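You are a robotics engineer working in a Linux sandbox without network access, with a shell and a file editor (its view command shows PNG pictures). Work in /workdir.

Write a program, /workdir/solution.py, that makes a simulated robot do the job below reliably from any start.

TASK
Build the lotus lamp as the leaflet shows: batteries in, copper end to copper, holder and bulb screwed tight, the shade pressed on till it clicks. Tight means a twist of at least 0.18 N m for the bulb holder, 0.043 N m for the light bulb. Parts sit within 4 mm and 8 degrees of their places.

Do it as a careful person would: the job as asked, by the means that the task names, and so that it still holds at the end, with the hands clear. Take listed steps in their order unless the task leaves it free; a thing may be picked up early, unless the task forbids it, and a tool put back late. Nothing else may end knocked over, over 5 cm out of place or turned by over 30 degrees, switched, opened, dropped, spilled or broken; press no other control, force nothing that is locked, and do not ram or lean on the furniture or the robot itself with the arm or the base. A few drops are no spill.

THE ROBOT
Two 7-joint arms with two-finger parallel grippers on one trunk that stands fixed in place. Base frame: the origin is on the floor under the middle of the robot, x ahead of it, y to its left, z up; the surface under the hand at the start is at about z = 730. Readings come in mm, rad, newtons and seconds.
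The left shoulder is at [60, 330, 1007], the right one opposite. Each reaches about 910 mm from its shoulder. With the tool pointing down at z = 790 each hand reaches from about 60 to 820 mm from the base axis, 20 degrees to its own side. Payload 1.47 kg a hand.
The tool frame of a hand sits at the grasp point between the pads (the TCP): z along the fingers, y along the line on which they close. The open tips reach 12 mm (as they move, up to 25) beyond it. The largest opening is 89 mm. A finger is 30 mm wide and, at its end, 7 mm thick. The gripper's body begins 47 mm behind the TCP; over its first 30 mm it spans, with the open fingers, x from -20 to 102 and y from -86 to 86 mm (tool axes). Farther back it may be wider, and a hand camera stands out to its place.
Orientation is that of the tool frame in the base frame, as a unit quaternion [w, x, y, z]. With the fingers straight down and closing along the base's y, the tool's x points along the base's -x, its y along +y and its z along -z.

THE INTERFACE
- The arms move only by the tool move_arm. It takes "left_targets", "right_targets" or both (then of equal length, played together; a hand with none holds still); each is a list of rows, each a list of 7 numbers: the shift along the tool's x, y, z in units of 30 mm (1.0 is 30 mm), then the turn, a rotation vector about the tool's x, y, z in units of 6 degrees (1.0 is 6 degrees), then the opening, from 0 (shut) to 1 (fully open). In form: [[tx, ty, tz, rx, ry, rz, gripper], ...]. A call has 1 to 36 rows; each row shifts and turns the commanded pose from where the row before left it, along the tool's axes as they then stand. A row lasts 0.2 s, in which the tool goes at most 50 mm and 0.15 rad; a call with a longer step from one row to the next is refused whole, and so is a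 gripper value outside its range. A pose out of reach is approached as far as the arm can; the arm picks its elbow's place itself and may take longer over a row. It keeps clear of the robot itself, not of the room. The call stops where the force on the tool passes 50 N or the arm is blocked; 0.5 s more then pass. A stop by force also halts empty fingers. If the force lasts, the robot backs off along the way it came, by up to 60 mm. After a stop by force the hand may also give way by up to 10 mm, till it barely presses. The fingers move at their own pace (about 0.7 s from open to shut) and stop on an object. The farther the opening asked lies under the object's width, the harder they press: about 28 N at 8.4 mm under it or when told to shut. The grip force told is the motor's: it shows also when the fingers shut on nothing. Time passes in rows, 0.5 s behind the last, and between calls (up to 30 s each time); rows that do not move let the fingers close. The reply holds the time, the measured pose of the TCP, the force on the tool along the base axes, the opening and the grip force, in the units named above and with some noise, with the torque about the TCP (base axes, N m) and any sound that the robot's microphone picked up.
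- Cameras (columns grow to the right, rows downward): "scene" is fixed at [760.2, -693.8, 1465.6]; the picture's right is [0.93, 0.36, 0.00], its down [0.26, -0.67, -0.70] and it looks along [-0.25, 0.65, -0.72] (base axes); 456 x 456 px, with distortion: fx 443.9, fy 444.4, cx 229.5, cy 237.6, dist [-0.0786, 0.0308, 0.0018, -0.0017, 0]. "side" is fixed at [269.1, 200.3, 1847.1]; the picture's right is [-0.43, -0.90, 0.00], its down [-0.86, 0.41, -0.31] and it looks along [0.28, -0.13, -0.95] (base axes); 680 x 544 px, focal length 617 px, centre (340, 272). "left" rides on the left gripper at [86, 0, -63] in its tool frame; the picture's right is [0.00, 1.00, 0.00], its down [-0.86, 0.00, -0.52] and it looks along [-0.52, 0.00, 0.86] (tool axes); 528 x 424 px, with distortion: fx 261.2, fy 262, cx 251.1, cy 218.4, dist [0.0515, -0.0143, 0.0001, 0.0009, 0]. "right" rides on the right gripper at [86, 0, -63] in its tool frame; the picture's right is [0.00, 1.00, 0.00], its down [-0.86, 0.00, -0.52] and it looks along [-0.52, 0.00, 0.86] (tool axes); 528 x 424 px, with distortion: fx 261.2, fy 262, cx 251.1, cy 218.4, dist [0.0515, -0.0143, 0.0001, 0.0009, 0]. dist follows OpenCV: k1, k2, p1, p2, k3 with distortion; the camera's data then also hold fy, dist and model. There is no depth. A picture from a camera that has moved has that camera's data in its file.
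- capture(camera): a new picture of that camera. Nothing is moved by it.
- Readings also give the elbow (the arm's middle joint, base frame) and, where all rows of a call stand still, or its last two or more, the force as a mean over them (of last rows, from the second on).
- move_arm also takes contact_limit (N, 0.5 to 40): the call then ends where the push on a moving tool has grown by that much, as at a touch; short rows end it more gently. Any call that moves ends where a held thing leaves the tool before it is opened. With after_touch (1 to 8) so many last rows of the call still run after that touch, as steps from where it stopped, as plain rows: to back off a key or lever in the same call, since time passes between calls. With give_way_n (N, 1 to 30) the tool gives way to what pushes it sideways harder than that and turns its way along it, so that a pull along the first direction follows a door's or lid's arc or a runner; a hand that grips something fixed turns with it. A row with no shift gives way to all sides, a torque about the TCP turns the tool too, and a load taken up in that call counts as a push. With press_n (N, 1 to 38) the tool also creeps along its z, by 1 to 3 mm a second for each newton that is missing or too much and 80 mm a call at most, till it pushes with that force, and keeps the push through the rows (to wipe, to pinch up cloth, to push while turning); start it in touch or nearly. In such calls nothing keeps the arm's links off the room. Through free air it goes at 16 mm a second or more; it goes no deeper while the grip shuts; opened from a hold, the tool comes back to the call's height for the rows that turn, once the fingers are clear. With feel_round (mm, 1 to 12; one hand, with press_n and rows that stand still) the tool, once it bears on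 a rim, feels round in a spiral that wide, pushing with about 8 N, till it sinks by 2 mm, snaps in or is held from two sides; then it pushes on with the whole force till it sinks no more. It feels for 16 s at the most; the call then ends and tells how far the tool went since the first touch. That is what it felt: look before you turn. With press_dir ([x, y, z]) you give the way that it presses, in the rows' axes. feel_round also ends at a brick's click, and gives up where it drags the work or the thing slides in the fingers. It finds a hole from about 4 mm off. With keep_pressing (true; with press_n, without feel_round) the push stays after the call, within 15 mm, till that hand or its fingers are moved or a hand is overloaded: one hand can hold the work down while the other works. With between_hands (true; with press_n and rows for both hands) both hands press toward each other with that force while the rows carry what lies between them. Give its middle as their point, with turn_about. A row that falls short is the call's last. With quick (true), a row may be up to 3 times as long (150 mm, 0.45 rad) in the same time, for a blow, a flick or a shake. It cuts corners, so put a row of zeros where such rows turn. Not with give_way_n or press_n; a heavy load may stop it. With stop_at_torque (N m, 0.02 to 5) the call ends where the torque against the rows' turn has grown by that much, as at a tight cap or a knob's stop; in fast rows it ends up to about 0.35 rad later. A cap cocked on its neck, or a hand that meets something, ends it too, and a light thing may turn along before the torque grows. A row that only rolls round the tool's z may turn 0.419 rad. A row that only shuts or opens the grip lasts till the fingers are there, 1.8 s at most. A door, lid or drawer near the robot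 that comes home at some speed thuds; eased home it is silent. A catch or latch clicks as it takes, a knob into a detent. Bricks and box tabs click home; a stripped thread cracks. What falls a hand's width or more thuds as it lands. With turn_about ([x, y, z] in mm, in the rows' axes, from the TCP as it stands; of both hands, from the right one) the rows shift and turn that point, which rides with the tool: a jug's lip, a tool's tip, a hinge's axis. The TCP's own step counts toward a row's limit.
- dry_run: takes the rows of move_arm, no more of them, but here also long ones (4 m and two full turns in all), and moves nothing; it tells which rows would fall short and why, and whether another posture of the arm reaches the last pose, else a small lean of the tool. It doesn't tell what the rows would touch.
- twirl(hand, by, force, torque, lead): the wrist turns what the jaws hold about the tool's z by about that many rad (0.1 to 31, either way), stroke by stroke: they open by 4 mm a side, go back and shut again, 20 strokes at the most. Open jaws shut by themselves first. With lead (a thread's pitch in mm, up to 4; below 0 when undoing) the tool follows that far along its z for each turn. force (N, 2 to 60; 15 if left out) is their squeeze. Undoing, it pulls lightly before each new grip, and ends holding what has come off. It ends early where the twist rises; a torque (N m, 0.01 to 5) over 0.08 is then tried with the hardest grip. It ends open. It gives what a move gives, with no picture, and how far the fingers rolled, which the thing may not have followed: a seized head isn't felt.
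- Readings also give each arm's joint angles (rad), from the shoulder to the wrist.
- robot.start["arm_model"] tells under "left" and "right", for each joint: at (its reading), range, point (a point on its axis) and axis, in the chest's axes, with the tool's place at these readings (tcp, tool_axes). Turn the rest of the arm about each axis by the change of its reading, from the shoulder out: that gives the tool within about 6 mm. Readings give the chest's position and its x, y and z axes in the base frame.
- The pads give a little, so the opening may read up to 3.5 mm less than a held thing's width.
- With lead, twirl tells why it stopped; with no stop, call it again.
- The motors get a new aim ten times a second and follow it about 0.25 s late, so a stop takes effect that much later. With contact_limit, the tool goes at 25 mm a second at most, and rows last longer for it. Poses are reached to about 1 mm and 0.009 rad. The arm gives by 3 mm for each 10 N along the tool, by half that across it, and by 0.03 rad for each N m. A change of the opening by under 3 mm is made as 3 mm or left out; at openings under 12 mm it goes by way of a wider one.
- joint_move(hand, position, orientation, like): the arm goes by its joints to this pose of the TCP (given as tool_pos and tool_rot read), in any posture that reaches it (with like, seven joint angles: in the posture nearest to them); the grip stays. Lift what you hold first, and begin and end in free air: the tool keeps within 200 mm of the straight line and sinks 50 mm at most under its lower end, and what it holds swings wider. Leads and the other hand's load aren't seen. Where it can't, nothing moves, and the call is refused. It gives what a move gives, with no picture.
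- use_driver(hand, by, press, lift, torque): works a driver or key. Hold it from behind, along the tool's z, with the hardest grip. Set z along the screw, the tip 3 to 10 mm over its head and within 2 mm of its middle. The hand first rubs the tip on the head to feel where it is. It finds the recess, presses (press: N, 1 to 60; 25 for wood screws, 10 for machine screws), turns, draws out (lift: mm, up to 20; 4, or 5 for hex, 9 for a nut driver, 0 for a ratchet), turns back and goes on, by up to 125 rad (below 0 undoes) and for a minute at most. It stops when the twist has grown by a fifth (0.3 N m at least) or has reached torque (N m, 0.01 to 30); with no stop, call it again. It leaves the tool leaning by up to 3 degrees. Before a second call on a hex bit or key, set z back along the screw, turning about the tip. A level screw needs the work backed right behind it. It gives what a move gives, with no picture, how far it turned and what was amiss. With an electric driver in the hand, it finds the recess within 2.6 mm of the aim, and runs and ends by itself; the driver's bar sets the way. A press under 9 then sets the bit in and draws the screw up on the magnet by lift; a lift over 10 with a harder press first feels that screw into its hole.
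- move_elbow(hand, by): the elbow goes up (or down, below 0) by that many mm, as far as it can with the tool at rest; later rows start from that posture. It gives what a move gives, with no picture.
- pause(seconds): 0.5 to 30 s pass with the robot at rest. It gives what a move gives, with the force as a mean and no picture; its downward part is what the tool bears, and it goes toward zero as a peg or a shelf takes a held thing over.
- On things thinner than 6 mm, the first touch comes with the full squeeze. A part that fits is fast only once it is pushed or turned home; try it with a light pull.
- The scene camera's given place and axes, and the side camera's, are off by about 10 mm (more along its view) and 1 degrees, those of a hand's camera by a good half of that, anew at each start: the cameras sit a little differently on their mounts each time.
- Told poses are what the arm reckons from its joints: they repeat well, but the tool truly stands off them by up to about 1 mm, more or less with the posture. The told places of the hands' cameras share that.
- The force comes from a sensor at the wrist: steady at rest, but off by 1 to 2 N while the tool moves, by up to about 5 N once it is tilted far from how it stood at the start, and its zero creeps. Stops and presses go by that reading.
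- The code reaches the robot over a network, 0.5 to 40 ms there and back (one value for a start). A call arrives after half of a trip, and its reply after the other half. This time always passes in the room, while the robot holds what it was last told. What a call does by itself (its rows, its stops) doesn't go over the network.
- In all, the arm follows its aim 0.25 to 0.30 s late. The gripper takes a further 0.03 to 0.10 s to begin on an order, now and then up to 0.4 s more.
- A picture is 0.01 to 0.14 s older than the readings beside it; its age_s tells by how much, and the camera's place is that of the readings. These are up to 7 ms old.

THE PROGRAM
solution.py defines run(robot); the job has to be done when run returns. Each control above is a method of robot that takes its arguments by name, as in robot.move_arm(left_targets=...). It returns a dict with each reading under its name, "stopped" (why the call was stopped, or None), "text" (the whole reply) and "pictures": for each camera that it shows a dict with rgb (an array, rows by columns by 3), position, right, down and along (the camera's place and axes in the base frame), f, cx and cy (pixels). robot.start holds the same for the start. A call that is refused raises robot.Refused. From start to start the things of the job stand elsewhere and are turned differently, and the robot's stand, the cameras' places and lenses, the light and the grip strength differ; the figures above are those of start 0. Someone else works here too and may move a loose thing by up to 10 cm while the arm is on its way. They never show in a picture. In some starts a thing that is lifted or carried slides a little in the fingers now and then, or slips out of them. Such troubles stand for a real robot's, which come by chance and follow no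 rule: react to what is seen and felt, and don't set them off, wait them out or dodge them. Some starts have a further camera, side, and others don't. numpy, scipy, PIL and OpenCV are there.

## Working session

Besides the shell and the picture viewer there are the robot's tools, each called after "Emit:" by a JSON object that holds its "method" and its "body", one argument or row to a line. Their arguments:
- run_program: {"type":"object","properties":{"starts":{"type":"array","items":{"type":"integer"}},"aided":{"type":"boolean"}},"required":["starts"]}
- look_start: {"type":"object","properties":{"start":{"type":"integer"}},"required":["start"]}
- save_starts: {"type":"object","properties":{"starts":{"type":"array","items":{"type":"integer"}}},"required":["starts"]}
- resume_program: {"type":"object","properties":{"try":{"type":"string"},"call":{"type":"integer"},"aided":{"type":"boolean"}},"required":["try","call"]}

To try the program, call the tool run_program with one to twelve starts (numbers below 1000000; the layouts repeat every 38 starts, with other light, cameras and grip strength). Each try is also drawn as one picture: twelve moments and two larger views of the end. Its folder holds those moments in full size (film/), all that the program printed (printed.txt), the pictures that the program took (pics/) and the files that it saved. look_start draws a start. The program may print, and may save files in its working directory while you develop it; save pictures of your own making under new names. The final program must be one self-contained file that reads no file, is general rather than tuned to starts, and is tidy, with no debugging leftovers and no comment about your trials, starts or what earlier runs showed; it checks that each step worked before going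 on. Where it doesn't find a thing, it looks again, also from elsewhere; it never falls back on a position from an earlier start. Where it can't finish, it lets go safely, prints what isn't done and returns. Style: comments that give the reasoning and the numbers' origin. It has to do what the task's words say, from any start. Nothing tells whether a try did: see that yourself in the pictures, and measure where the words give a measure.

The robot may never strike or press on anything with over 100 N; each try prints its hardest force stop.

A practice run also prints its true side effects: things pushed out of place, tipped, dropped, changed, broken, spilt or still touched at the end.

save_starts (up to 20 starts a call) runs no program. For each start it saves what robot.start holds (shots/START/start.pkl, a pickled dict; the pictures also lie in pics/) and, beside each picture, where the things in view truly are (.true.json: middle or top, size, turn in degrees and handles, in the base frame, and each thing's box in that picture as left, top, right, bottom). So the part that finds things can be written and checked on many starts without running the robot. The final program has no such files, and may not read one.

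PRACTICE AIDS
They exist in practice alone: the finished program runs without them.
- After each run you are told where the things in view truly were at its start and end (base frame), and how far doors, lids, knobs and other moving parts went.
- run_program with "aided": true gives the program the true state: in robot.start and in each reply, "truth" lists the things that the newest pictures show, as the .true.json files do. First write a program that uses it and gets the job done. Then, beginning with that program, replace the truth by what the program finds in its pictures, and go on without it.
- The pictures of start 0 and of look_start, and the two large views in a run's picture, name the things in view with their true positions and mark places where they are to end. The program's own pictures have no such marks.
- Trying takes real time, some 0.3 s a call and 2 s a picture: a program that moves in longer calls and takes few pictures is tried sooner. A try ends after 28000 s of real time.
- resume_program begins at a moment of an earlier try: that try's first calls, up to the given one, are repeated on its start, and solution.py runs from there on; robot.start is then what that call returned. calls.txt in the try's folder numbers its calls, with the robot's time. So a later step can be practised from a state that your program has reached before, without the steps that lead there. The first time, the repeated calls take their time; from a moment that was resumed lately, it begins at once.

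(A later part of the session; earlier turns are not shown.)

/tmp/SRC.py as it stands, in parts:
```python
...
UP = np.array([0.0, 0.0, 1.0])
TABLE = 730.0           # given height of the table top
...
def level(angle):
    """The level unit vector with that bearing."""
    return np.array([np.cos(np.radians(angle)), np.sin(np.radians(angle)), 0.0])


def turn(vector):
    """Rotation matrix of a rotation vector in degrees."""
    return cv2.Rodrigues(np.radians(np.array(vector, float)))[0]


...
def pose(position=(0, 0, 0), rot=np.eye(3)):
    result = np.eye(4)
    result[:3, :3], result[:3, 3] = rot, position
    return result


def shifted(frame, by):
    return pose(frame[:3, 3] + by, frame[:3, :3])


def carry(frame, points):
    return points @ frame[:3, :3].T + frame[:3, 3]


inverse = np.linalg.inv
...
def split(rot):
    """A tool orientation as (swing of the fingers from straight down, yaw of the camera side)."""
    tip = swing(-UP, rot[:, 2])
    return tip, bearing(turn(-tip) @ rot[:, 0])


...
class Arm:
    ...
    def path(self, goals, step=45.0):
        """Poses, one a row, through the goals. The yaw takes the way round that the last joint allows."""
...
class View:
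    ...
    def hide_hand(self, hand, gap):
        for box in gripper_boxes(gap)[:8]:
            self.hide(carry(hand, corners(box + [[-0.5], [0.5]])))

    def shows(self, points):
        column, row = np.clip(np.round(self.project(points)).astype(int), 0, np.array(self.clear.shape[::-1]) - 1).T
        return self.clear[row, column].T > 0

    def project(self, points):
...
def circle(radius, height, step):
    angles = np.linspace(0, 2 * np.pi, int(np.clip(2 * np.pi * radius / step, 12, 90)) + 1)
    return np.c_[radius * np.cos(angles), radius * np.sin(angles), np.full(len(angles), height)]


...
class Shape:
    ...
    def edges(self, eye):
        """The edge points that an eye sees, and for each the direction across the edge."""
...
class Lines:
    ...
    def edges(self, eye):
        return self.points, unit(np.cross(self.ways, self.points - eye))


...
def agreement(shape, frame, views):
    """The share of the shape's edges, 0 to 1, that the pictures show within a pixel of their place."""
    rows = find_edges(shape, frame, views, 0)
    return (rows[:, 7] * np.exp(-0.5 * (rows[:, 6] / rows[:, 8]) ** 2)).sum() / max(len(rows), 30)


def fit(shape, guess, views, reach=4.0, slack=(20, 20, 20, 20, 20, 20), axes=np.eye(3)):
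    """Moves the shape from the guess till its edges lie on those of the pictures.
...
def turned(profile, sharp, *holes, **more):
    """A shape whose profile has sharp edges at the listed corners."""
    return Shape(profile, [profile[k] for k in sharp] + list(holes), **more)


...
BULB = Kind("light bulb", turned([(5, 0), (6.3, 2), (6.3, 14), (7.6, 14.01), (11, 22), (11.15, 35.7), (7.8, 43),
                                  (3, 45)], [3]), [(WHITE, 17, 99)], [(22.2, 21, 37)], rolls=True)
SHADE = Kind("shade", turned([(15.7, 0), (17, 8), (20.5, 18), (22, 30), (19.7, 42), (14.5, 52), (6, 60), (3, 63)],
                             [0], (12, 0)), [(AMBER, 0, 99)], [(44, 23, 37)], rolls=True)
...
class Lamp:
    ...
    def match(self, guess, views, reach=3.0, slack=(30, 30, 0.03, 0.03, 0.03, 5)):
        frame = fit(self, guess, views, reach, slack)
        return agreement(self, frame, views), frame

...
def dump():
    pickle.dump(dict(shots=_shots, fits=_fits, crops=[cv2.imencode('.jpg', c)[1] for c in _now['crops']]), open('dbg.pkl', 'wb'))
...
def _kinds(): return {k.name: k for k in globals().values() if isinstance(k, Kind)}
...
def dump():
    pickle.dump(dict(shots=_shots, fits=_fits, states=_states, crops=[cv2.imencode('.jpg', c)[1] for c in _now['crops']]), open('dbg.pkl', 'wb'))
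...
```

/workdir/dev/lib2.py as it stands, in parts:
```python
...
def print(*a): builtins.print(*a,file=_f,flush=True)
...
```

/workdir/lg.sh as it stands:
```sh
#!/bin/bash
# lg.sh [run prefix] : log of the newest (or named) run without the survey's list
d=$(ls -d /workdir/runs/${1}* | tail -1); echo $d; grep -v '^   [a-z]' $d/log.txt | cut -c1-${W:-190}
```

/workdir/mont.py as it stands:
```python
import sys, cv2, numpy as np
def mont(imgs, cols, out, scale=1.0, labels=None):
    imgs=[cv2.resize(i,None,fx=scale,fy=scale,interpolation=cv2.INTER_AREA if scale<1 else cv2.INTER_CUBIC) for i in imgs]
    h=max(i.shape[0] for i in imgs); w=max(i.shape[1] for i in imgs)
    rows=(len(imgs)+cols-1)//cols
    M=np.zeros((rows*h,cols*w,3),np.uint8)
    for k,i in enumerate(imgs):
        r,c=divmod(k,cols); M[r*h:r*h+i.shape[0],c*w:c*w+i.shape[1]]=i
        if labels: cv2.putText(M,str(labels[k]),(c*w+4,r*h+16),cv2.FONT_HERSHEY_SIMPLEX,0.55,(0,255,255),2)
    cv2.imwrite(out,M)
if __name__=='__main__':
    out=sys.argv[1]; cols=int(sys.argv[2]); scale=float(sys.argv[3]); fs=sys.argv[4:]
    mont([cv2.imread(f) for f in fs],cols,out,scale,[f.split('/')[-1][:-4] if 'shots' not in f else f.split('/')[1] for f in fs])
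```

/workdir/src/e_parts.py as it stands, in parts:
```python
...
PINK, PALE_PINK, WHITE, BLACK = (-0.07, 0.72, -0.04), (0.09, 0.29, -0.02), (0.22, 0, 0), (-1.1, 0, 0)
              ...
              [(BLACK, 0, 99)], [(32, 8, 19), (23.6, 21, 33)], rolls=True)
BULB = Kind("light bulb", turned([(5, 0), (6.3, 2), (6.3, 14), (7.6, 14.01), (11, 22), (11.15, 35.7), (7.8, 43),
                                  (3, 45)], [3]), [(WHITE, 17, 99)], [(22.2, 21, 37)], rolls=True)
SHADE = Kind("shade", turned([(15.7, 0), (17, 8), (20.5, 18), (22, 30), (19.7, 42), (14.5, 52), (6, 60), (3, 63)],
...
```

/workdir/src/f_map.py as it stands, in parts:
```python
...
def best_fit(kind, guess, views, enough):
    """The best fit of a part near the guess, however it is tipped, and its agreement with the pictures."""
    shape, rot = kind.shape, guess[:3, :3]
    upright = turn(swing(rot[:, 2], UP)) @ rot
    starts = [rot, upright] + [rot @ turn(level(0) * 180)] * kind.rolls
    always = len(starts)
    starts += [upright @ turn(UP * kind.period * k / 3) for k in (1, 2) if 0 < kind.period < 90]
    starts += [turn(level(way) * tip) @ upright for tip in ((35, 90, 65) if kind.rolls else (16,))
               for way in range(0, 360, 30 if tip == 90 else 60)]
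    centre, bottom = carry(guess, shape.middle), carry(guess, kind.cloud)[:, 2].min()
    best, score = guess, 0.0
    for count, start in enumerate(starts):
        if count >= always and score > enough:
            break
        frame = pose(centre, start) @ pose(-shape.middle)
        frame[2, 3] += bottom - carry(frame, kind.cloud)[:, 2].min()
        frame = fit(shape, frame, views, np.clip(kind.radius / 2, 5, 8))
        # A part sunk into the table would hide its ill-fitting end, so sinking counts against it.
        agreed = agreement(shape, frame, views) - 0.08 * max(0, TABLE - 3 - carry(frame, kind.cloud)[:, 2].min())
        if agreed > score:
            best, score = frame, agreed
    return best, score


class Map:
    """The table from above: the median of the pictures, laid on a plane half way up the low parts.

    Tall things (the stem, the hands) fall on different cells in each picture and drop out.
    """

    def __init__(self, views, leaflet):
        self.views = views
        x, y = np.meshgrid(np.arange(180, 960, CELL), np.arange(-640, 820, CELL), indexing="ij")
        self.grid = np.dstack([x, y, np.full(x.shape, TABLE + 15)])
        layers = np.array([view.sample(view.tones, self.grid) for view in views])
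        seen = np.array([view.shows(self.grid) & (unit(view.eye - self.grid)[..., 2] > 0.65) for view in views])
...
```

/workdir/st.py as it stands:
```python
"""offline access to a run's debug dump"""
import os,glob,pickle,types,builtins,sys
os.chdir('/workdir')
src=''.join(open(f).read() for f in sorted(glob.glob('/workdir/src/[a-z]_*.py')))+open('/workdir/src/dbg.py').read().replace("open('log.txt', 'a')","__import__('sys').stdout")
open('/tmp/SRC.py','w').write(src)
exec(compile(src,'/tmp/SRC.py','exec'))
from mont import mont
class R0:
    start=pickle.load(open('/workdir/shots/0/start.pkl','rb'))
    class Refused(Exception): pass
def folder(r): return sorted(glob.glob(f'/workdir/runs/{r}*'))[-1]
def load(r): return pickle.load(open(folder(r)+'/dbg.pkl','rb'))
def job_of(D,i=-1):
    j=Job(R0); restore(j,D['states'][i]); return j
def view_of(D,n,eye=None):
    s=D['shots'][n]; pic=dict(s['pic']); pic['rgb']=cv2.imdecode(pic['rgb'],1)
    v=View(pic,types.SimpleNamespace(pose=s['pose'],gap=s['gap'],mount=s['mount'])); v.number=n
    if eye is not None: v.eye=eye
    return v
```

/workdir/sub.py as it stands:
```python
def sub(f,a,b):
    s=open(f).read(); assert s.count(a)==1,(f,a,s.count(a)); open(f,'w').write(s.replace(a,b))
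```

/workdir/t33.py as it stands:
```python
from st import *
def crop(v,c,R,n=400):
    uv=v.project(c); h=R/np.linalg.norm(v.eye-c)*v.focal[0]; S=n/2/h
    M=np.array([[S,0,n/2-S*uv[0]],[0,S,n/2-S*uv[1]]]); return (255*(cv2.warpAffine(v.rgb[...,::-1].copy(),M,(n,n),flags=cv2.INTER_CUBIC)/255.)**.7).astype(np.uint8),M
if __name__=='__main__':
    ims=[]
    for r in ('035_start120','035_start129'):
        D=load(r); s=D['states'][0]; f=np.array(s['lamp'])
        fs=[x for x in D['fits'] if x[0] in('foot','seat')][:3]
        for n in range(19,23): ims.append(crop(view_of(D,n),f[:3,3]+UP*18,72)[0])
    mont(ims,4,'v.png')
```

View /workdir/v.png

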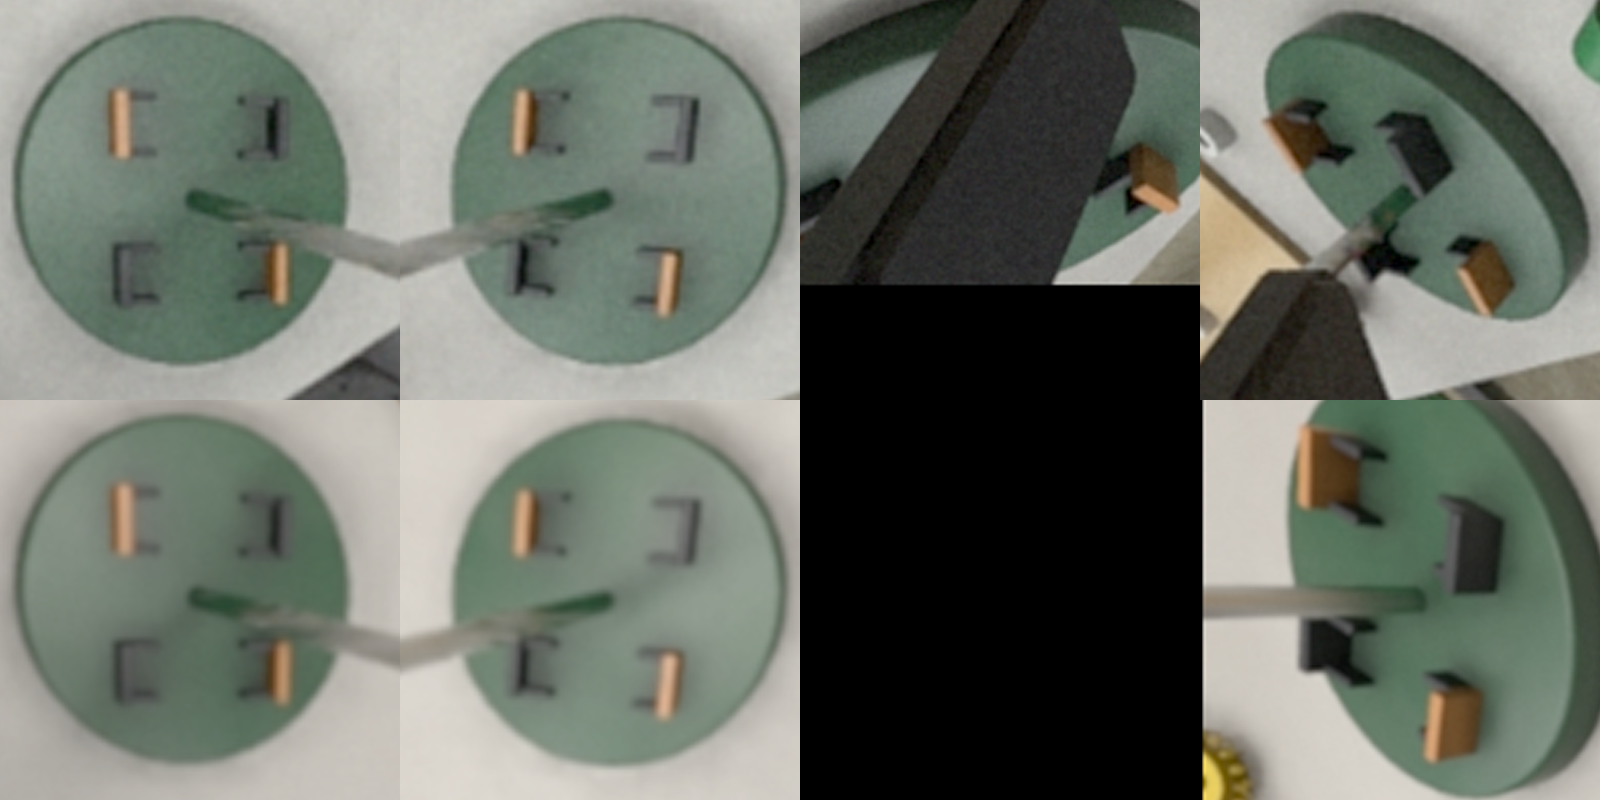

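```bash
cd /workdir && cat > t34.py <<'E'
from t33 import *
import st
st.say=lambda *a:None
def over(kind,f,v,n=266):
    im,M=crop(v,carry(f,kind.shape.middle),kind.height*.62,n)
    pts=carry(f,kind.shape.edges(carry(inverse(f),v.eye))[0])
    for q in v.project(pts)[v.shows(pts)]: cv2.circle(im,tuple(int(a*8) for a in M@[*q,1]),4,(0,0,255),-1,cv2.LINE_AA,3)
    return im
if __name__=='__main__':
    S={}
    for r in sorted(glob.glob('runs/03[45]*')):
        D=load(r[5:])
        for i,(lab,f,vs) in enumerate(D['fits']):
            for k in (BULB,SHADE):
                if lab=='inspect '+k.name:
                    V=[dict(D['shots'][n]) for n,e in vs]
                    nxt=[x for x in D['fits'][i+1:i+5] if x[0] in('last','in hand')]
                    S.setdefault(k.name,[]).append((r[-3:],lab,f,[(D['shots'][n],e) for n,e in vs]))
                    for l2,f2,v2 in nxt[:2]: S[k.name].append((r[-3:],l2,f2,[(D['shots'][n],e) for n,e in v2]))
    pickle.dump(S,open('tmp/bs.pkl','wb'))
    for k,o in ((SHADE,'v.png'),(BULB,'v1.png')):
        ims=[];L=[]
        for r,lab,f,vs in S[k.name]:
            if lab.startswith('insp'):
                V=[view_of({'shots':[s]},0,e) for s,e in vs]
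                print(r,k.name,round(agreement(k.shape,f,V),2),f[:3,2],carry(f,k.shape.middle))
                ims+=[over(k,f,v) for v in V]; L+=[r,r]
        mont(ims[:24],6,o,1,L[:24])
E
python t34.py
```

```text
102 shade 0.92 [ 0.06  0.99 -0.15] [ 516.07 -445.37  757.79]
120 shade 0.85 [ 0.25 -0.96 -0.08] [ 455.79 -218.5   756.92]
122 shade 0.58 [ 0.07 -1.    0.07] [ 418.89 -322.36  749.48]
122 shade 0.55 [ 0.1  -0.99  0.04] [ 416.84 -323.01  749.25]
124 shade 0.58 [ 0.06 -1.    0.05] [ 549.07 -285.36  748.69]
124 shade 0.23 [-0.98 -0.16 -0.14] [ 756.84 -194.02  778.21]
124 shade 0.19 [-0.25 -0.28  0.93] [ 766.72 -190.21  771.16]
124 shade 0.21 [-0.28  0.67  0.69] [ 769.96 -193.5   776.62]
124 shade 0.23 [-0.11  0.97  0.23] [ 772.43 -217.85  751.14]
125 shade 0.9 [-0.32 -0.93 -0.15] [ 409.07 -448.68  752.31]
126 shade 0.9 [-0.52  0.84 -0.13] [ 363.66 -135.87  752.48]
128 shade 0.84 [-0.1  -0.98 -0.16] [ 542.4  -331.84  758.37]
129 shade 0.91 [ 0.96 -0.21 -0.17] [ 424.25 -374.68  757.39]
141 shade 0.94 [0.07 0.96 0.26] [ 525.89 -380.32  753.43]
151 shade 0.9 [ 0.97  0.17 -0.15] [ 465.06 -273.91  757.68]
102 light bulb 0.89 [ 0.98 -0.18  0.02] [ 543.95 -264.86  746.41]
104 light bulb 0.8 [-0.95  0.31  0.07] [ 497.08 -281.82  746.61]
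104 light bulb 0.78 [-0.95  0.31  0.09] [ 497.06 -281.79  746.24]
104 light bulb 0.8 [-0.95  0.31  0.09] [ 496.95 -281.71  746.12]
120 light bulb 0.8 [ 0.69 -0.72  0.04] [ 750.98 -136.76  745.75]
122 light bulb 0.47 [0.25 0.45 0.86] [ 393.37 -227.07  756.56]
122 light bulb 0.76 [-0.96  0.29 -0.03] [ 378.77 -236.54  741.12]
124 light bulb 0.78 [ 0.29 -0.96  0.04] [ 539.77 -112.29  745.87]
125 light bulb 0.69 [-0.9   0.43  0.04] [499.01 -57.04 739.82]
126 light bulb 0.88 [-0.97  0.24  0.03] [ 529.54 -145.45  746.6 ]
128 light bulb 0.69 [-0.47 -0.88  0.06] [484.22   8.78 741.82]
129 light bulb 0.86 [0.64 0.76 0.06] [ 473.61 -357.14  745.6 ]
137 light bulb 0.83 [0.64 0.77 0.04] [429.62  69.26 741.25]
137 light bulb 0.29 [0.88 0.46 0.09] [419.52  62.23 746.75]
137 light bulb 0.4 [ 0.25 -0.7   0.67] [437.34  71.38 748.74]
137 light bulb 0.38 [-0.15  0.99  0.04] [438.73  66.   740.94]
141 light bulb 0.81 [-0.92  0.4   0.03] [ 510.35 -284.22  746.54]
151 light bulb 0.82 [-0.95  0.3   0.03] [ 525.6  -502.67  740.57]
151 light bulb 0.79 [-0.94  0.34  0.04] [ 530.7  -502.16  740.48]
```

View /workdir/v.png

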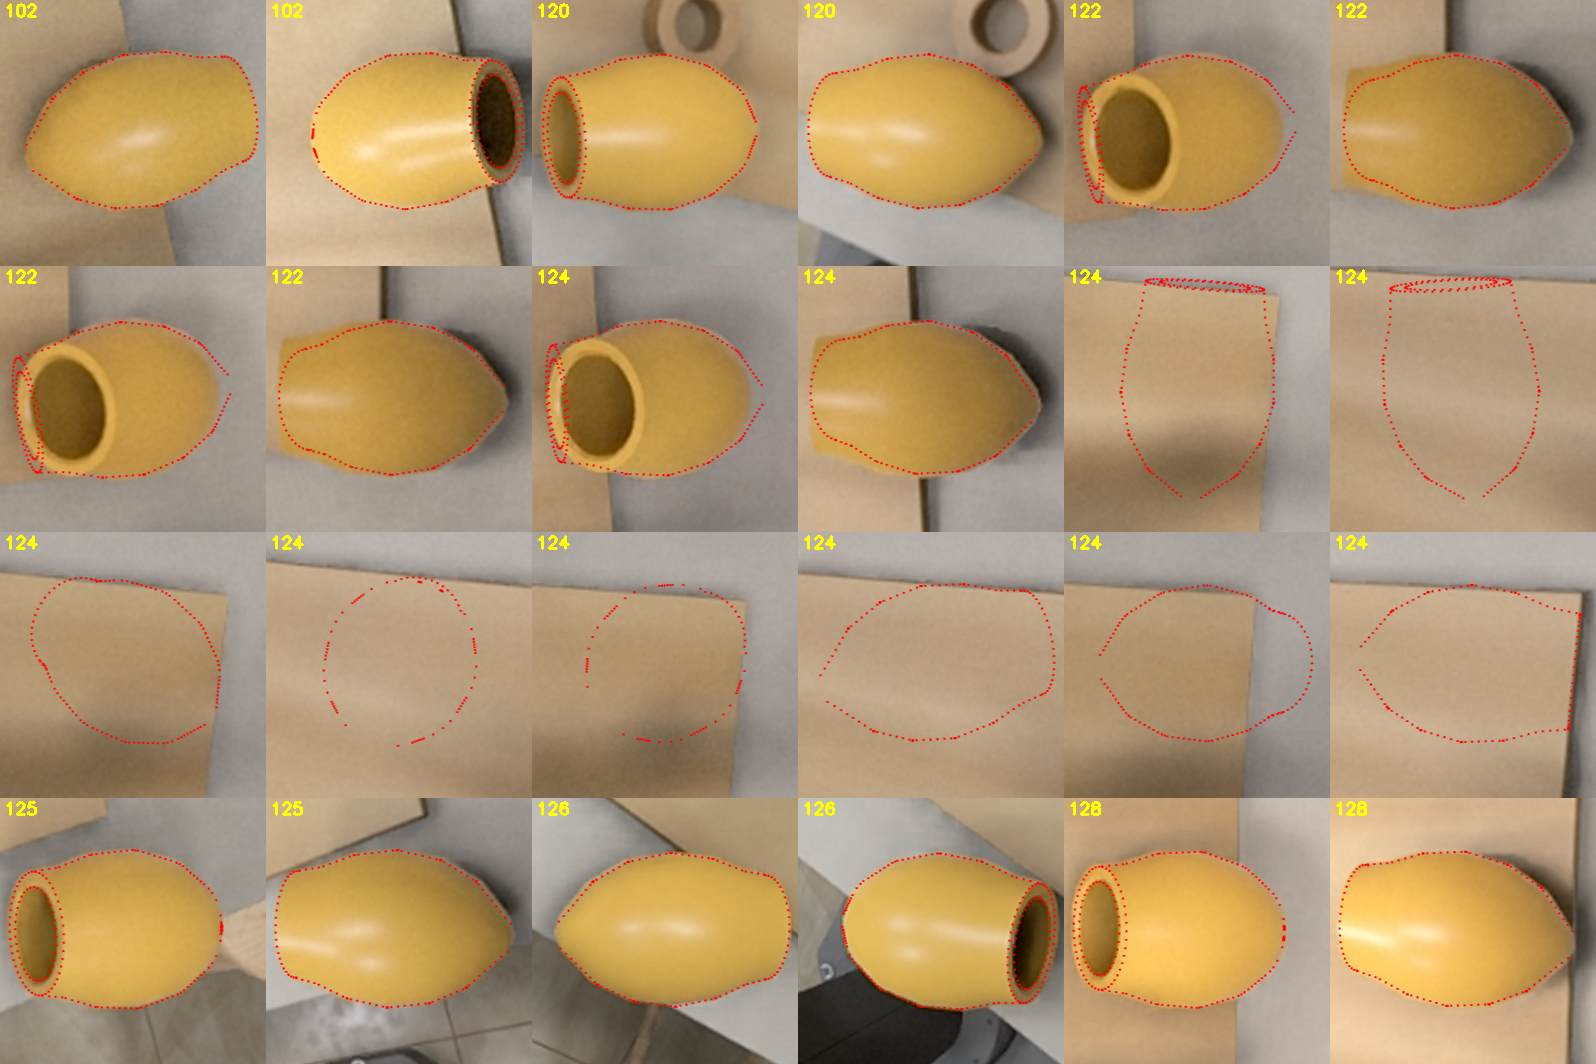

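```bash
cd /workdir && cat > sc.py <<'E'
import glob,re,sys,collections
R=collections.defaultdict(lambda:collections.defaultdict(list))
for f in sorted(glob.glob(f'runs/{sys.argv[1]}*/log.txt')):
    k=None
    for l in open(f):
        m=re.match(r'== (?:the |tightening the )?(.*?)( at .*)',l)
        if m: k=m[1].replace('first ','').replace('second ','')
        m=re.match(r'    (inspect|last look|in hand|SEAT)[a-z ]* ([\d.]+)',l)
        if m: R[k][m[1]].append((float(m[2]),f.split('start')[1][:-8]))
for k,d in R.items():
    print(k)
    for t,v in d.items():
        v.sort(); print('   ',t,len(v),'med',v[len(v)//2][0],'low',' '.join(f'{a}({b})' for a,b in v[:5]))
E
python sc.py 035
```

```text
battery
    inspect 25 med 0.86 low 0.78(121) 0.79(129) 0.8(128) 0.81(125) 0.81(151)
    last look 25 med 0.87 low 0.69(129) 0.8(122) 0.83(122) 0.84(141) 0.85(124)
    in hand 50 med 0.86 low 0.7(122) 0.72(122) 0.78(126) 0.79(141) 0.8(122)
    SEAT 25 med 0.84 low 0.79(139) 0.8(128) 0.8(141) 0.81(125) 0.82(122)
foot cover
    inspect 12 med 0.76 low 0.7(128) 0.72(122) 0.74(129) 0.75(120) 0.75(124)
    last look 12 med 0.8 low 0.72(120) 0.74(122) 0.76(139) 0.78(128) 0.78(151)
    in hand 12 med 0.62 low 0.31(124) 0.54(120) 0.54(122) 0.54(129) 0.54(151)
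    SEAT 12 med 0.65 low 0.59(124) 0.59(141) 0.62(129) 0.63(122) 0.64(128)
stem sleeve
    inspect 35 med 0.94 low 0.83(139) 0.86(120) 0.86(126) 0.86(151) 0.89(122)
    last look 35 med 0.91 low 0.65(151) 0.67(139) 0.73(129) 0.82(120) 0.83(128)
    in hand 33 med 0.78 low 0.58(120) 0.59(129) 0.61(125) 0.61(151) 0.61(151)
    SEAT 33 med 0.62 low 0.48(120) 0.53(129) 0.53(151) 0.54(124) 0.55(129)
leaf pair
    inspect 38 med 0.92 low 0.33(141) 0.84(122) 0.89(139) 0.89(139) 0.9(139)
    last look 40 med 0.84 low 0.06(122) 0.66(141) 0.7(139) 0.7(139) 0.74(151)
    in hand 21 med 0.79 low 0.41(125) 0.68(129) 0.7(137) 0.71(122) 0.75(137)
    SEAT 25 med 0.82 low 0.66(151) 0.75(122) 0.75(129) 0.78(122) 0.78(124)
calyx
    inspect 11 med 0.86 low 0.72(129) 0.82(141) 0.85(129) 0.86(122) 0.86(125)
    last look 15 med 0.86 low 0.01(129) 0.62(129) 0.64(128) 0.73(137) 0.79(125)
    in hand 10 med 0.8 low 0.61(125) 0.64(128) 0.7(120) 0.75(129) 0.8(122)
    SEAT 14 med 0.78 low 0.73(120) 0.73(129) 0.74(151) 0.75(124) 0.75(125)
large petal tier
    inspect 10 med 0.78 low 0.61(128) 0.71(137) 0.76(125) 0.76(129) 0.77(122)
    last look 12 med 0.83 low 0.58(128) 0.75(128) 0.78(141) 0.8(125) 0.82(137)
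    in hand 10 med 0.7 low 0.62(125) 0.67(120) 0.68(128) 0.68(129) 0.7(122)
    SEAT 12 med 0.78 low 0.74(125) 0.74(151) 0.76(124) 0.76(128) 0.76(128)
spacer
    inspect 21 med 0.85 low 0.7(125) 0.76(120) 0.76(137) 0.77(122) 0.77(129)
    last look 21 med 0.82 low 0.65(129) 0.71(151) 0.76(120) 0.79(124) 0.79(129)
    in hand 20 med 0.75 low 0.64(125) 0.65(128) 0.67(125) 0.67(126) 0.69(122)
    SEAT 20 med 0.63 low 0.57(125) 0.57(125) 0.58(151) 0.59(120) 0.61(122)
medium petal tier
    inspect 10 med 0.73 low 0.65(125) 0.67(128) 0.68(129) 0.69(120) 0.71(141)
    last look 11 med 0.77 low 0.68(122) 0.7(120) 0.72(125) 0.72(128) 0.73(129)
    in hand 10 med 0.68 low 0.6(125) 0.61(122) 0.62(128) 0.64(141) 0.67(120)
    SEAT 11 med 0.69 low 0.57(128) 0.62(125) 0.65(122) 0.68(129) 0.68(151)
small petal tier
    inspect 10 med 0.73 low 0.64(128) 0.67(137) 0.7(124) 0.71(125) 0.73(122)
    last look 12 med 0.75 low 0.7(128) 0.71(122) 0.71(137) 0.71(141) 0.72(122)
    in hand 10 med 0.5 low 0.45(120) 0.45(122) 0.46(125) 0.46(151) 0.49(129)
    SEAT 12 med 0.63 low 0.55(128) 0.57(125) 0.61(122) 0.61(126) 0.62(129)
stamen crown
    inspect 10 med 0.85 low 0.8(129) 0.84(120) 0.84(122) 0.84(126) 0.85(125)
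    last look 10 med 0.89 low 0.76(129) 0.81(137) 0.82(125) 0.85(141) 0.86(122)
    in hand 10 med 0.74 low 0.7(122) 0.7(129) 0.71(120) 0.74(125) 0.74(128)
    SEAT 10 med 0.75 low 0.69(129) 0.7(125) 0.72(141) 0.74(124) 0.74(151)
bulb holder
    inspect 10 med 0.79 low 0.72(124) 0.77(120) 0.77(151) 0.78(122) 0.78(129)
    last look 10 med 0.82 low 0.71(120) 0.76(124) 0.78(151) 0.79(129) 0.8(128)
    in hand 10 med 0.67 low 0.54(151) 0.55(125) 0.6(120) 0.64(126) 0.67(124)
    SEAT 20 med 0.74 low 0.61(129) 0.62(129) 0.62(151) 0.63(151) 0.66(120)
light bulb
    inspect 15 med 0.78 low 0.29(137) 0.38(137) 0.4(137) 0.47(122) 0.69(125)
    last look 11 med 0.77 low 0.3(122) 0.68(128) 0.68(151) 0.7(151) 0.74(120)
    in hand 9 med 0.73 low 0.39(151) 0.61(126) 0.66(129) 0.72(122) 0.73(120)
    SEAT 18 med 0.68 low 0.48(151) 0.61(129) 0.63(124) 0.64(122) 0.64(128)
shade
    inspect 14 med 0.84 low 0.19(124) 0.21(124) 0.23(124) 0.23(124) 0.55(122)
    last look 10 med 0.87 low 0.47(122) 0.5(122) 0.53(124) 0.78(151) 0.8(120)
    in hand 15 med 0.77 low 0.34(122) 0.35(122) 0.37(122) 0.4(122) 0.42(122)
    SEAT 7 med 0.83 low 0.72(125) 0.72(129) 0.79(141) 0.83(126) 0.83(151)
pressing the shade home
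    SEAT 7 med 0.89 low 0.85(125) 0.85(129) 0.88(120) 0.89(128) 0.9(151)
```

View /workdir/v1.png

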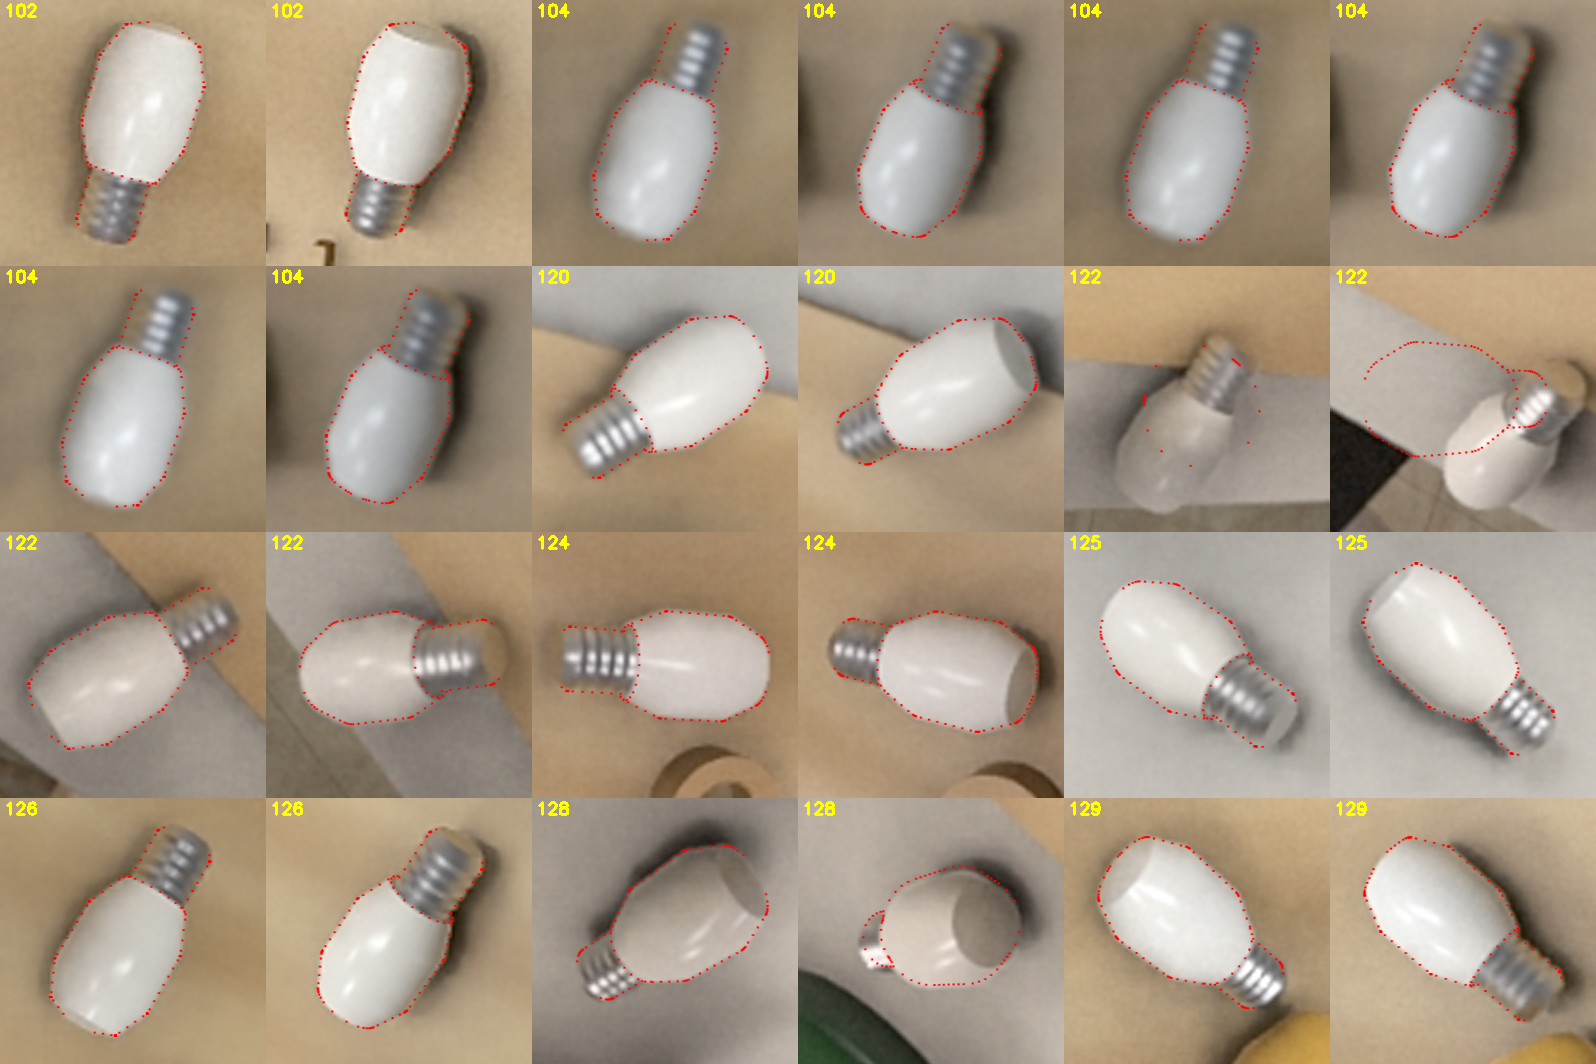

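```bash
cd /workdir && cat > t35.py <<'E'
from t34 import *
S=pickle.load(open('tmp/bs.pkl','rb'))
G=[]
for r,lab,f,vs in S[BULB.name]:
    V=[view_of({'shots':[s]},0,e) for s,e in vs]
    if lab.startswith('insp') and agreement(BULB.shape,f,V)>.6: G.append([f,V])
print(len(G))
def mk(p): return turned([(p[0],0),(p[1],p[2]),(p[1],p[3]),(p[4],p[3]+.01),(p[5],p[6]),(p[7],p[8]),(p[9],p[10])],[0,3,6])
p=np.array([5,6.3,2,14,7.6,11,22,11.15,35.7,7.7,43.5])
def sc(p): s=mk(p); return np.mean([agreement(s,f,V) for f,V in G])
for it in range(4):
    s=mk(p)
    for g in G: g[0]=fit(s,g[0],g[1],3.)
    b=sc(p)
    for k in range(len(p)):
        for d in (.15,-.15,.4,-.4,1,-1):
            q=p.copy(); q[k]+=d
            if q[2]<.3: continue
            x=sc(q)
            if x>b+.001: p,b=q,x
    print(it,round(b,3),p,flush=True)
E
timeout 550 python t35.py
```

```text
15
0 0.78 [ 5.    6.3   2.15 14.    7.6  11.15 22.   11.3  35.7   7.7  43.5 ]
1 0.782 [ 5.    6.3   2.15 14.    7.6  11.15 22.   11.3  35.7   7.7  43.35]
2 0.781 [ 5.    6.3   2.15 14.    7.6  11.15 22.   11.3  35.7   7.7  43.35]
3 0.781 [ 5.    6.3   2.15 14.    7.6  11.15 22.   11.3  35.7   7.7  43.35]
```

```bash
cd /workdir && cat > /tmp/e.py <<'E'
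import sys; sys.path.insert(0,'/workdir')
from sub import sub
sub('src/e_parts.py','''turned([(5, 0), (6.3, 2), (6.3, 14), (7.6, 14.01), (11, 22), (11.15, 35.7), (7.8, 43),
                                  (3, 45)], [3]), [(WHITE, 17, 99)], [(22.2, 21, 37)], rolls=True)''','''turned([(5, 0), (6.3, 2.1), (6.3, 14), (7.6, 14.01), (11.1, 22), (11.3, 35.7), (7.7, 43.4)],
                                 [0, 3, 6]), [(WHITE, 17, 99)], [(22.2, 21, 37)], rolls=True)''')
sub('src/f_map.py','''    best, score = guess, 0.0
    for count, start in enumerate(starts):
        if count >= always and score > enough:
            break
        frame = pose(centre, start) @ pose(-shape.middle)
        frame[2, 3] += bottom - carry(frame, kind.cloud)[:, 2].min()
        frame = fit(shape, frame, views, np.clip(kind.radius / 2, 5, 8))
        # A part sunk into the table would hide its ill-fitting end, so sinking counts against it.
        agreed = agreement(shape, frame, views) - 0.08 * max(0, TABLE - 3 - carry(frame, kind.cloud)[:, 2].min())
        if agreed > score:
            best, score = frame, agreed
    return best, score
''','''    best, score = guess, 0.0

    def attempt(frame):
        nonlocal best, score
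        frame = fit(shape, frame, views, np.clip(kind.radius / 2, 5, 8))
        # A part sunk into the table would hide its ill-fitting end, so sinking counts against it.
        agreed = agreement(shape, frame, views) - 0.08 * max(0, TABLE - 3 - carry(frame, kind.cloud)[:, 2].min())
        if agreed > score:
            best, score = frame, agreed

    for count, start in enumerate(starts):
        if count < always or score < enough:
            frame = pose(centre, start) @ pose(-shape.middle)
            attempt(shifted(frame, UP * (bottom - carry(frame, kind.cloud)[:, 2].min())))
    # A part that leans on a board's edge lies between those starts, so the best of them is rocked and pushed about.
    for _ in range(3):
        frame, before = best, score
        for way in range(0, 360, 60):
            if score < enough:
                attempt(frame @ pose(shape.middle, turn(level(way) * 22)) @ pose(-shape.middle))
                attempt(shifted(frame, level(way) * 9))
        if score < before + 0.03:
            break
    return best, score
''')
E
python /tmp/e.py; cat > t36.py <<'E'
from t34 import *
K=st._kinds(); ims=[];L=[]
for r in sorted(glob.glob('runs/03[45]*')):
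    D=load(r[5:])
    for lab,f,vs in D['fits']:
        if lab.startswith('inspect '):
            k=K[lab[8:]]; V=[view_of(D,n,e) for n,e in vs]; a=agreement(k.shape,f,V)
            if a<.68:
                t=time.time(); g,b=best_fit(k,f,V,.78); print(r[-3:],k.name,'%.2f -> %.2f'%(a,b),g[:3,2],carry(g,k.shape.middle),'%.1f s'%(time.time()-t),flush=True)
                if b>a+.03: ims+=[over(k,g,v,200) for v in V]; L+=[r[-3:]]*2
mont(ims,8,'v.png',1,L)
E
timeout 550 python t36.py
```

```text
102 large petal tier 0.68 -> 0.68 [-0.01  0.    1.  ] [746.56 435.65 742.75] 0.6 s
102 medium petal tier 0.67 -> 0.67 [-0.02 -0.01  1.  ] [705.35 173.29 743.26] 0.6 s
102 small petal tier 0.67 -> 0.67 [-0.02 -0.    1.  ] [491.86 363.14 743.58] 0.5 s
104 large petal tier 0.68 -> 0.68 [-0.01  0.    1.  ] [581.62 531.97 742.95] 0.6 s
104 medium petal tier 0.60 -> 0.60 [-0.01 -0.02  1.  ] [619.84 317.71 744.85] 0.5 s
122 light bulb 0.34 -> 0.64 [-0.96  0.28 -0.04] [ 378.94 -237.2   740.82] 1.1 s
122 shade 0.58 -> 0.78 [-0.04 -0.9  -0.44] [ 419.47 -322.97  751.59] 0.7 s
122 shade 0.55 -> 0.57 [0.09 0.8  0.6 ] [ 418.   -316.84  757.35] 0.7 s
124 shade 0.58 -> 0.79 [ 0.01 -0.9  -0.44] [ 549.31 -286.2   750.41] 0.5 s
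124 shade 0.23 -> 0.25 [-0.99 -0.12 -0.1 ] [ 755.28 -189.86  784.32] 0.8 s
124 shade 0.19 -> 0.23 [-0.1  -0.21  0.97] [ 770.88 -193.97  766.84] 0.7 s
124 shade 0.21 -> 0.26 [-0.98 -0.2  -0.05] [ 759.54 -196.53  776.38] 1.0 s
124 shade 0.23 -> 0.23 [-0.28  0.64  0.72] [ 769.49 -199.45  770.1 ] 0.7 s
125 medium petal tier 0.65 -> 0.65 [-0.01  0.    1.  ] [736.64 147.96 743.65] 0.6 s
125 light bulb 0.64 -> 0.64 [-0.9   0.43  0.03] [499.75 -57.39 739.78] 0.7 s
128 large petal tier 0.61 -> 0.61 [-0.02  0.01  1.  ] [680.44 457.09 744.16] 0.7 s
128 medium petal tier 0.67 -> 0.67 [-0.01 -0.    1.  ] [756.27 264.05 743.71] 0.6 s
128 small petal tier 0.64 -> 0.64 [-0.01 -0.02  1.  ] [545.95 542.56 744.32] 0.5 s
129 medium petal tier 0.68 -> 0.68 [-0.01 -0.01  1.  ] [709.2  266.62 743.34] 0.6 s
137 small petal tier 0.67 -> 0.67 [-0.02 -0.01  1.  ] [499.84 626.8  744.77] 0.5 s
137 light bulb 0.26 -> 0.83 [0.64 0.77 0.04] [428.78  68.73 741.  ] 0.7 s
137 light bulb 0.35 -> 0.70 [-0.63 -0.77 -0.05] [438.18  80.35 742.86] 0.7 s
137 light bulb 0.28 -> 0.34 [-0.94 -0.22  0.26] [433.99  71.48 740.02] 0.7 s
141 leaf pair 0.33 -> 0.35 [-0.15 -0.23  0.96] [855.86 -28.58 752.15] 0.4 s
```

View /workdir/v.png

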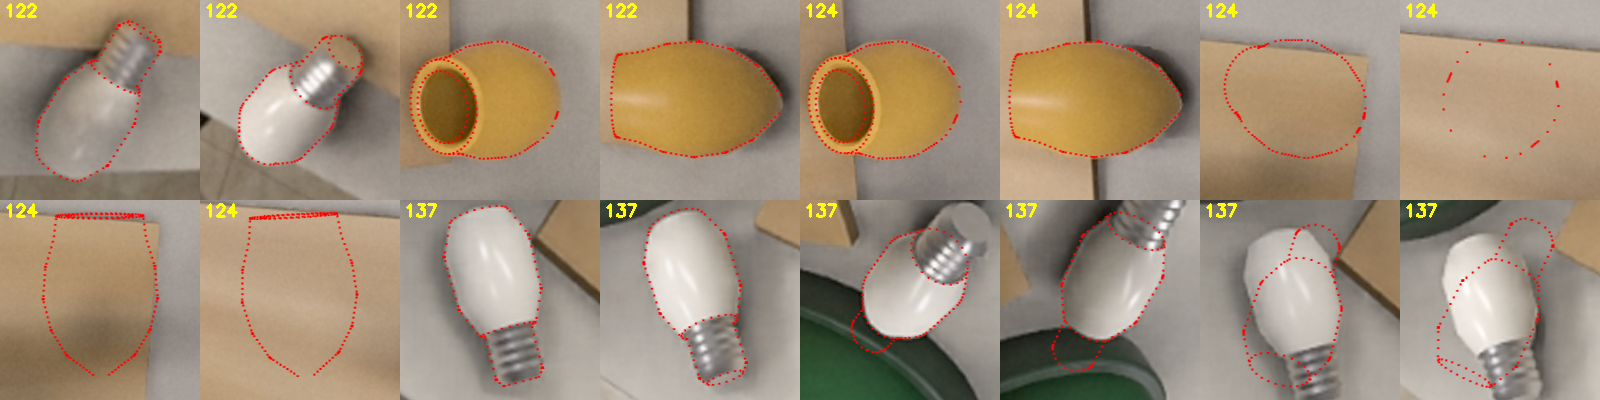

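```bash
cd /workdir && cat > t37.py <<'E'
from t34 import *
K=st._kinds(); ims=[];L=[]
for r in sorted(glob.glob('runs/03[45]*')):
    D=load(r[5:]); k=None
    for lab,f,vs in D['fits']:
        if lab.startswith('inspect '): k=K[lab[8:]]
        if lab=='in hand' and k is not SHADE:
            V=[view_of(D,n,e) for n,e in vs]
            if len(V)>1: V[0].hide_hand(V[1].hand,V[1].gap)
            a=agreement(k.shape,f,V)
            if a<.46:
                print(r[-3:],k.name,round(a,2))
                for v in V:
                    im,M=crop(v,carry(f,k.shape.middle),max(k.height*.7,k.radius*1.1),260)
                    pts=carry(f,k.shape.edges(carry(inverse(f),v.eye))[0])
                    for q in v.project(pts)[v.shows(pts)]: cv2.circle(im,tuple(int(a*8) for a in M@[*q,1]),5,(0,0,255),-1,cv2.LINE_AA,3)
                    ims.append(im); L.append(r[-3:])
mont(ims[:18],6,'v.png',1,L[:18])
E
timeout 550 python t37.py; W=170 ./lg.sh 035_start151 | sed -n '/the light bulb at/,/tightening/p' | tail -22
```

```text
101 battery 0.26
104 small petal tier 0.4
120 small petal tier 0.45
122 small petal tier 0.45
124 foot cover 0.31
125 leaf pair 0.41
151 light bulb 0.45
    last look 0.7 [-0.08  0.75 -0.11]
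    gap 22.0 28.4 [ 0.7 -0.2  0. ]
    HEARD stopped in row 3 (right hand): the held thing left the tool; the commanded pose is now the measured one [ 0.8 -0.1 -0.2] [ 499.2 -494.5  785.2]
!! TROUBLE the right hand did not arrive (stopped in row 3 (right hand): the held thing left the tool; the commanded pose is now the measured one) ['put_on:1653', 'bring:
== the light bulb at 236 mm at 1108 s, call 640, real 2359
    lamp 0.65 [497.36 -26.94 729.98] -62.6 [ 0.22 -0.28]
  stand [497.36 -26.94 729.98] -63 -> [497.36 -26.94 730.  ] -63
    lamp 0.69 [497.55 -26.65 729.97] -62.9 [0.19 0.29]
    skew [ 0.24  0.41 -0.56]
    inspect 0.79 [ 530.7  -502.16  740.48] [-0.94  0.34  0.04] [-0.21  0.78 -1.08]
    other arm 48.388111763684094 None
    cost 48.4
    grasp right [ 505.08 -493.47  759.84] [ 0.7  -0.23 -0.67] 0 in part [15.83 -9.14 50.29] [-0.56  0.32 -0.77]
    last look 0.68 [ 0.04  0.37 -0.02]
    gap 22.0 27.5 [ 0.5 -0.1  0. ]
    lamp 0.68 [497.5  -26.62 729.97] -62.9 [-0.05  0.03]
    in hand 0.39 [-1.07  0.26 -1.39] [ 0.4  -1.93  0.61] 22.0
    going to 237 True 241.7 [-0.3  0.1  0.8]
    lamp 0.68 [497.55 -26.66 729.97] -63.0 [ 0. -0.]
    down to 241.7 beside [-0.38 -0.42]
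    SEAT light bulb 0.48 [-0.45  0.57 -1.18] [ 0.38  0.25 -0.  ]
== tightening the light bulb at 1218 s, call 720, real 2492
```

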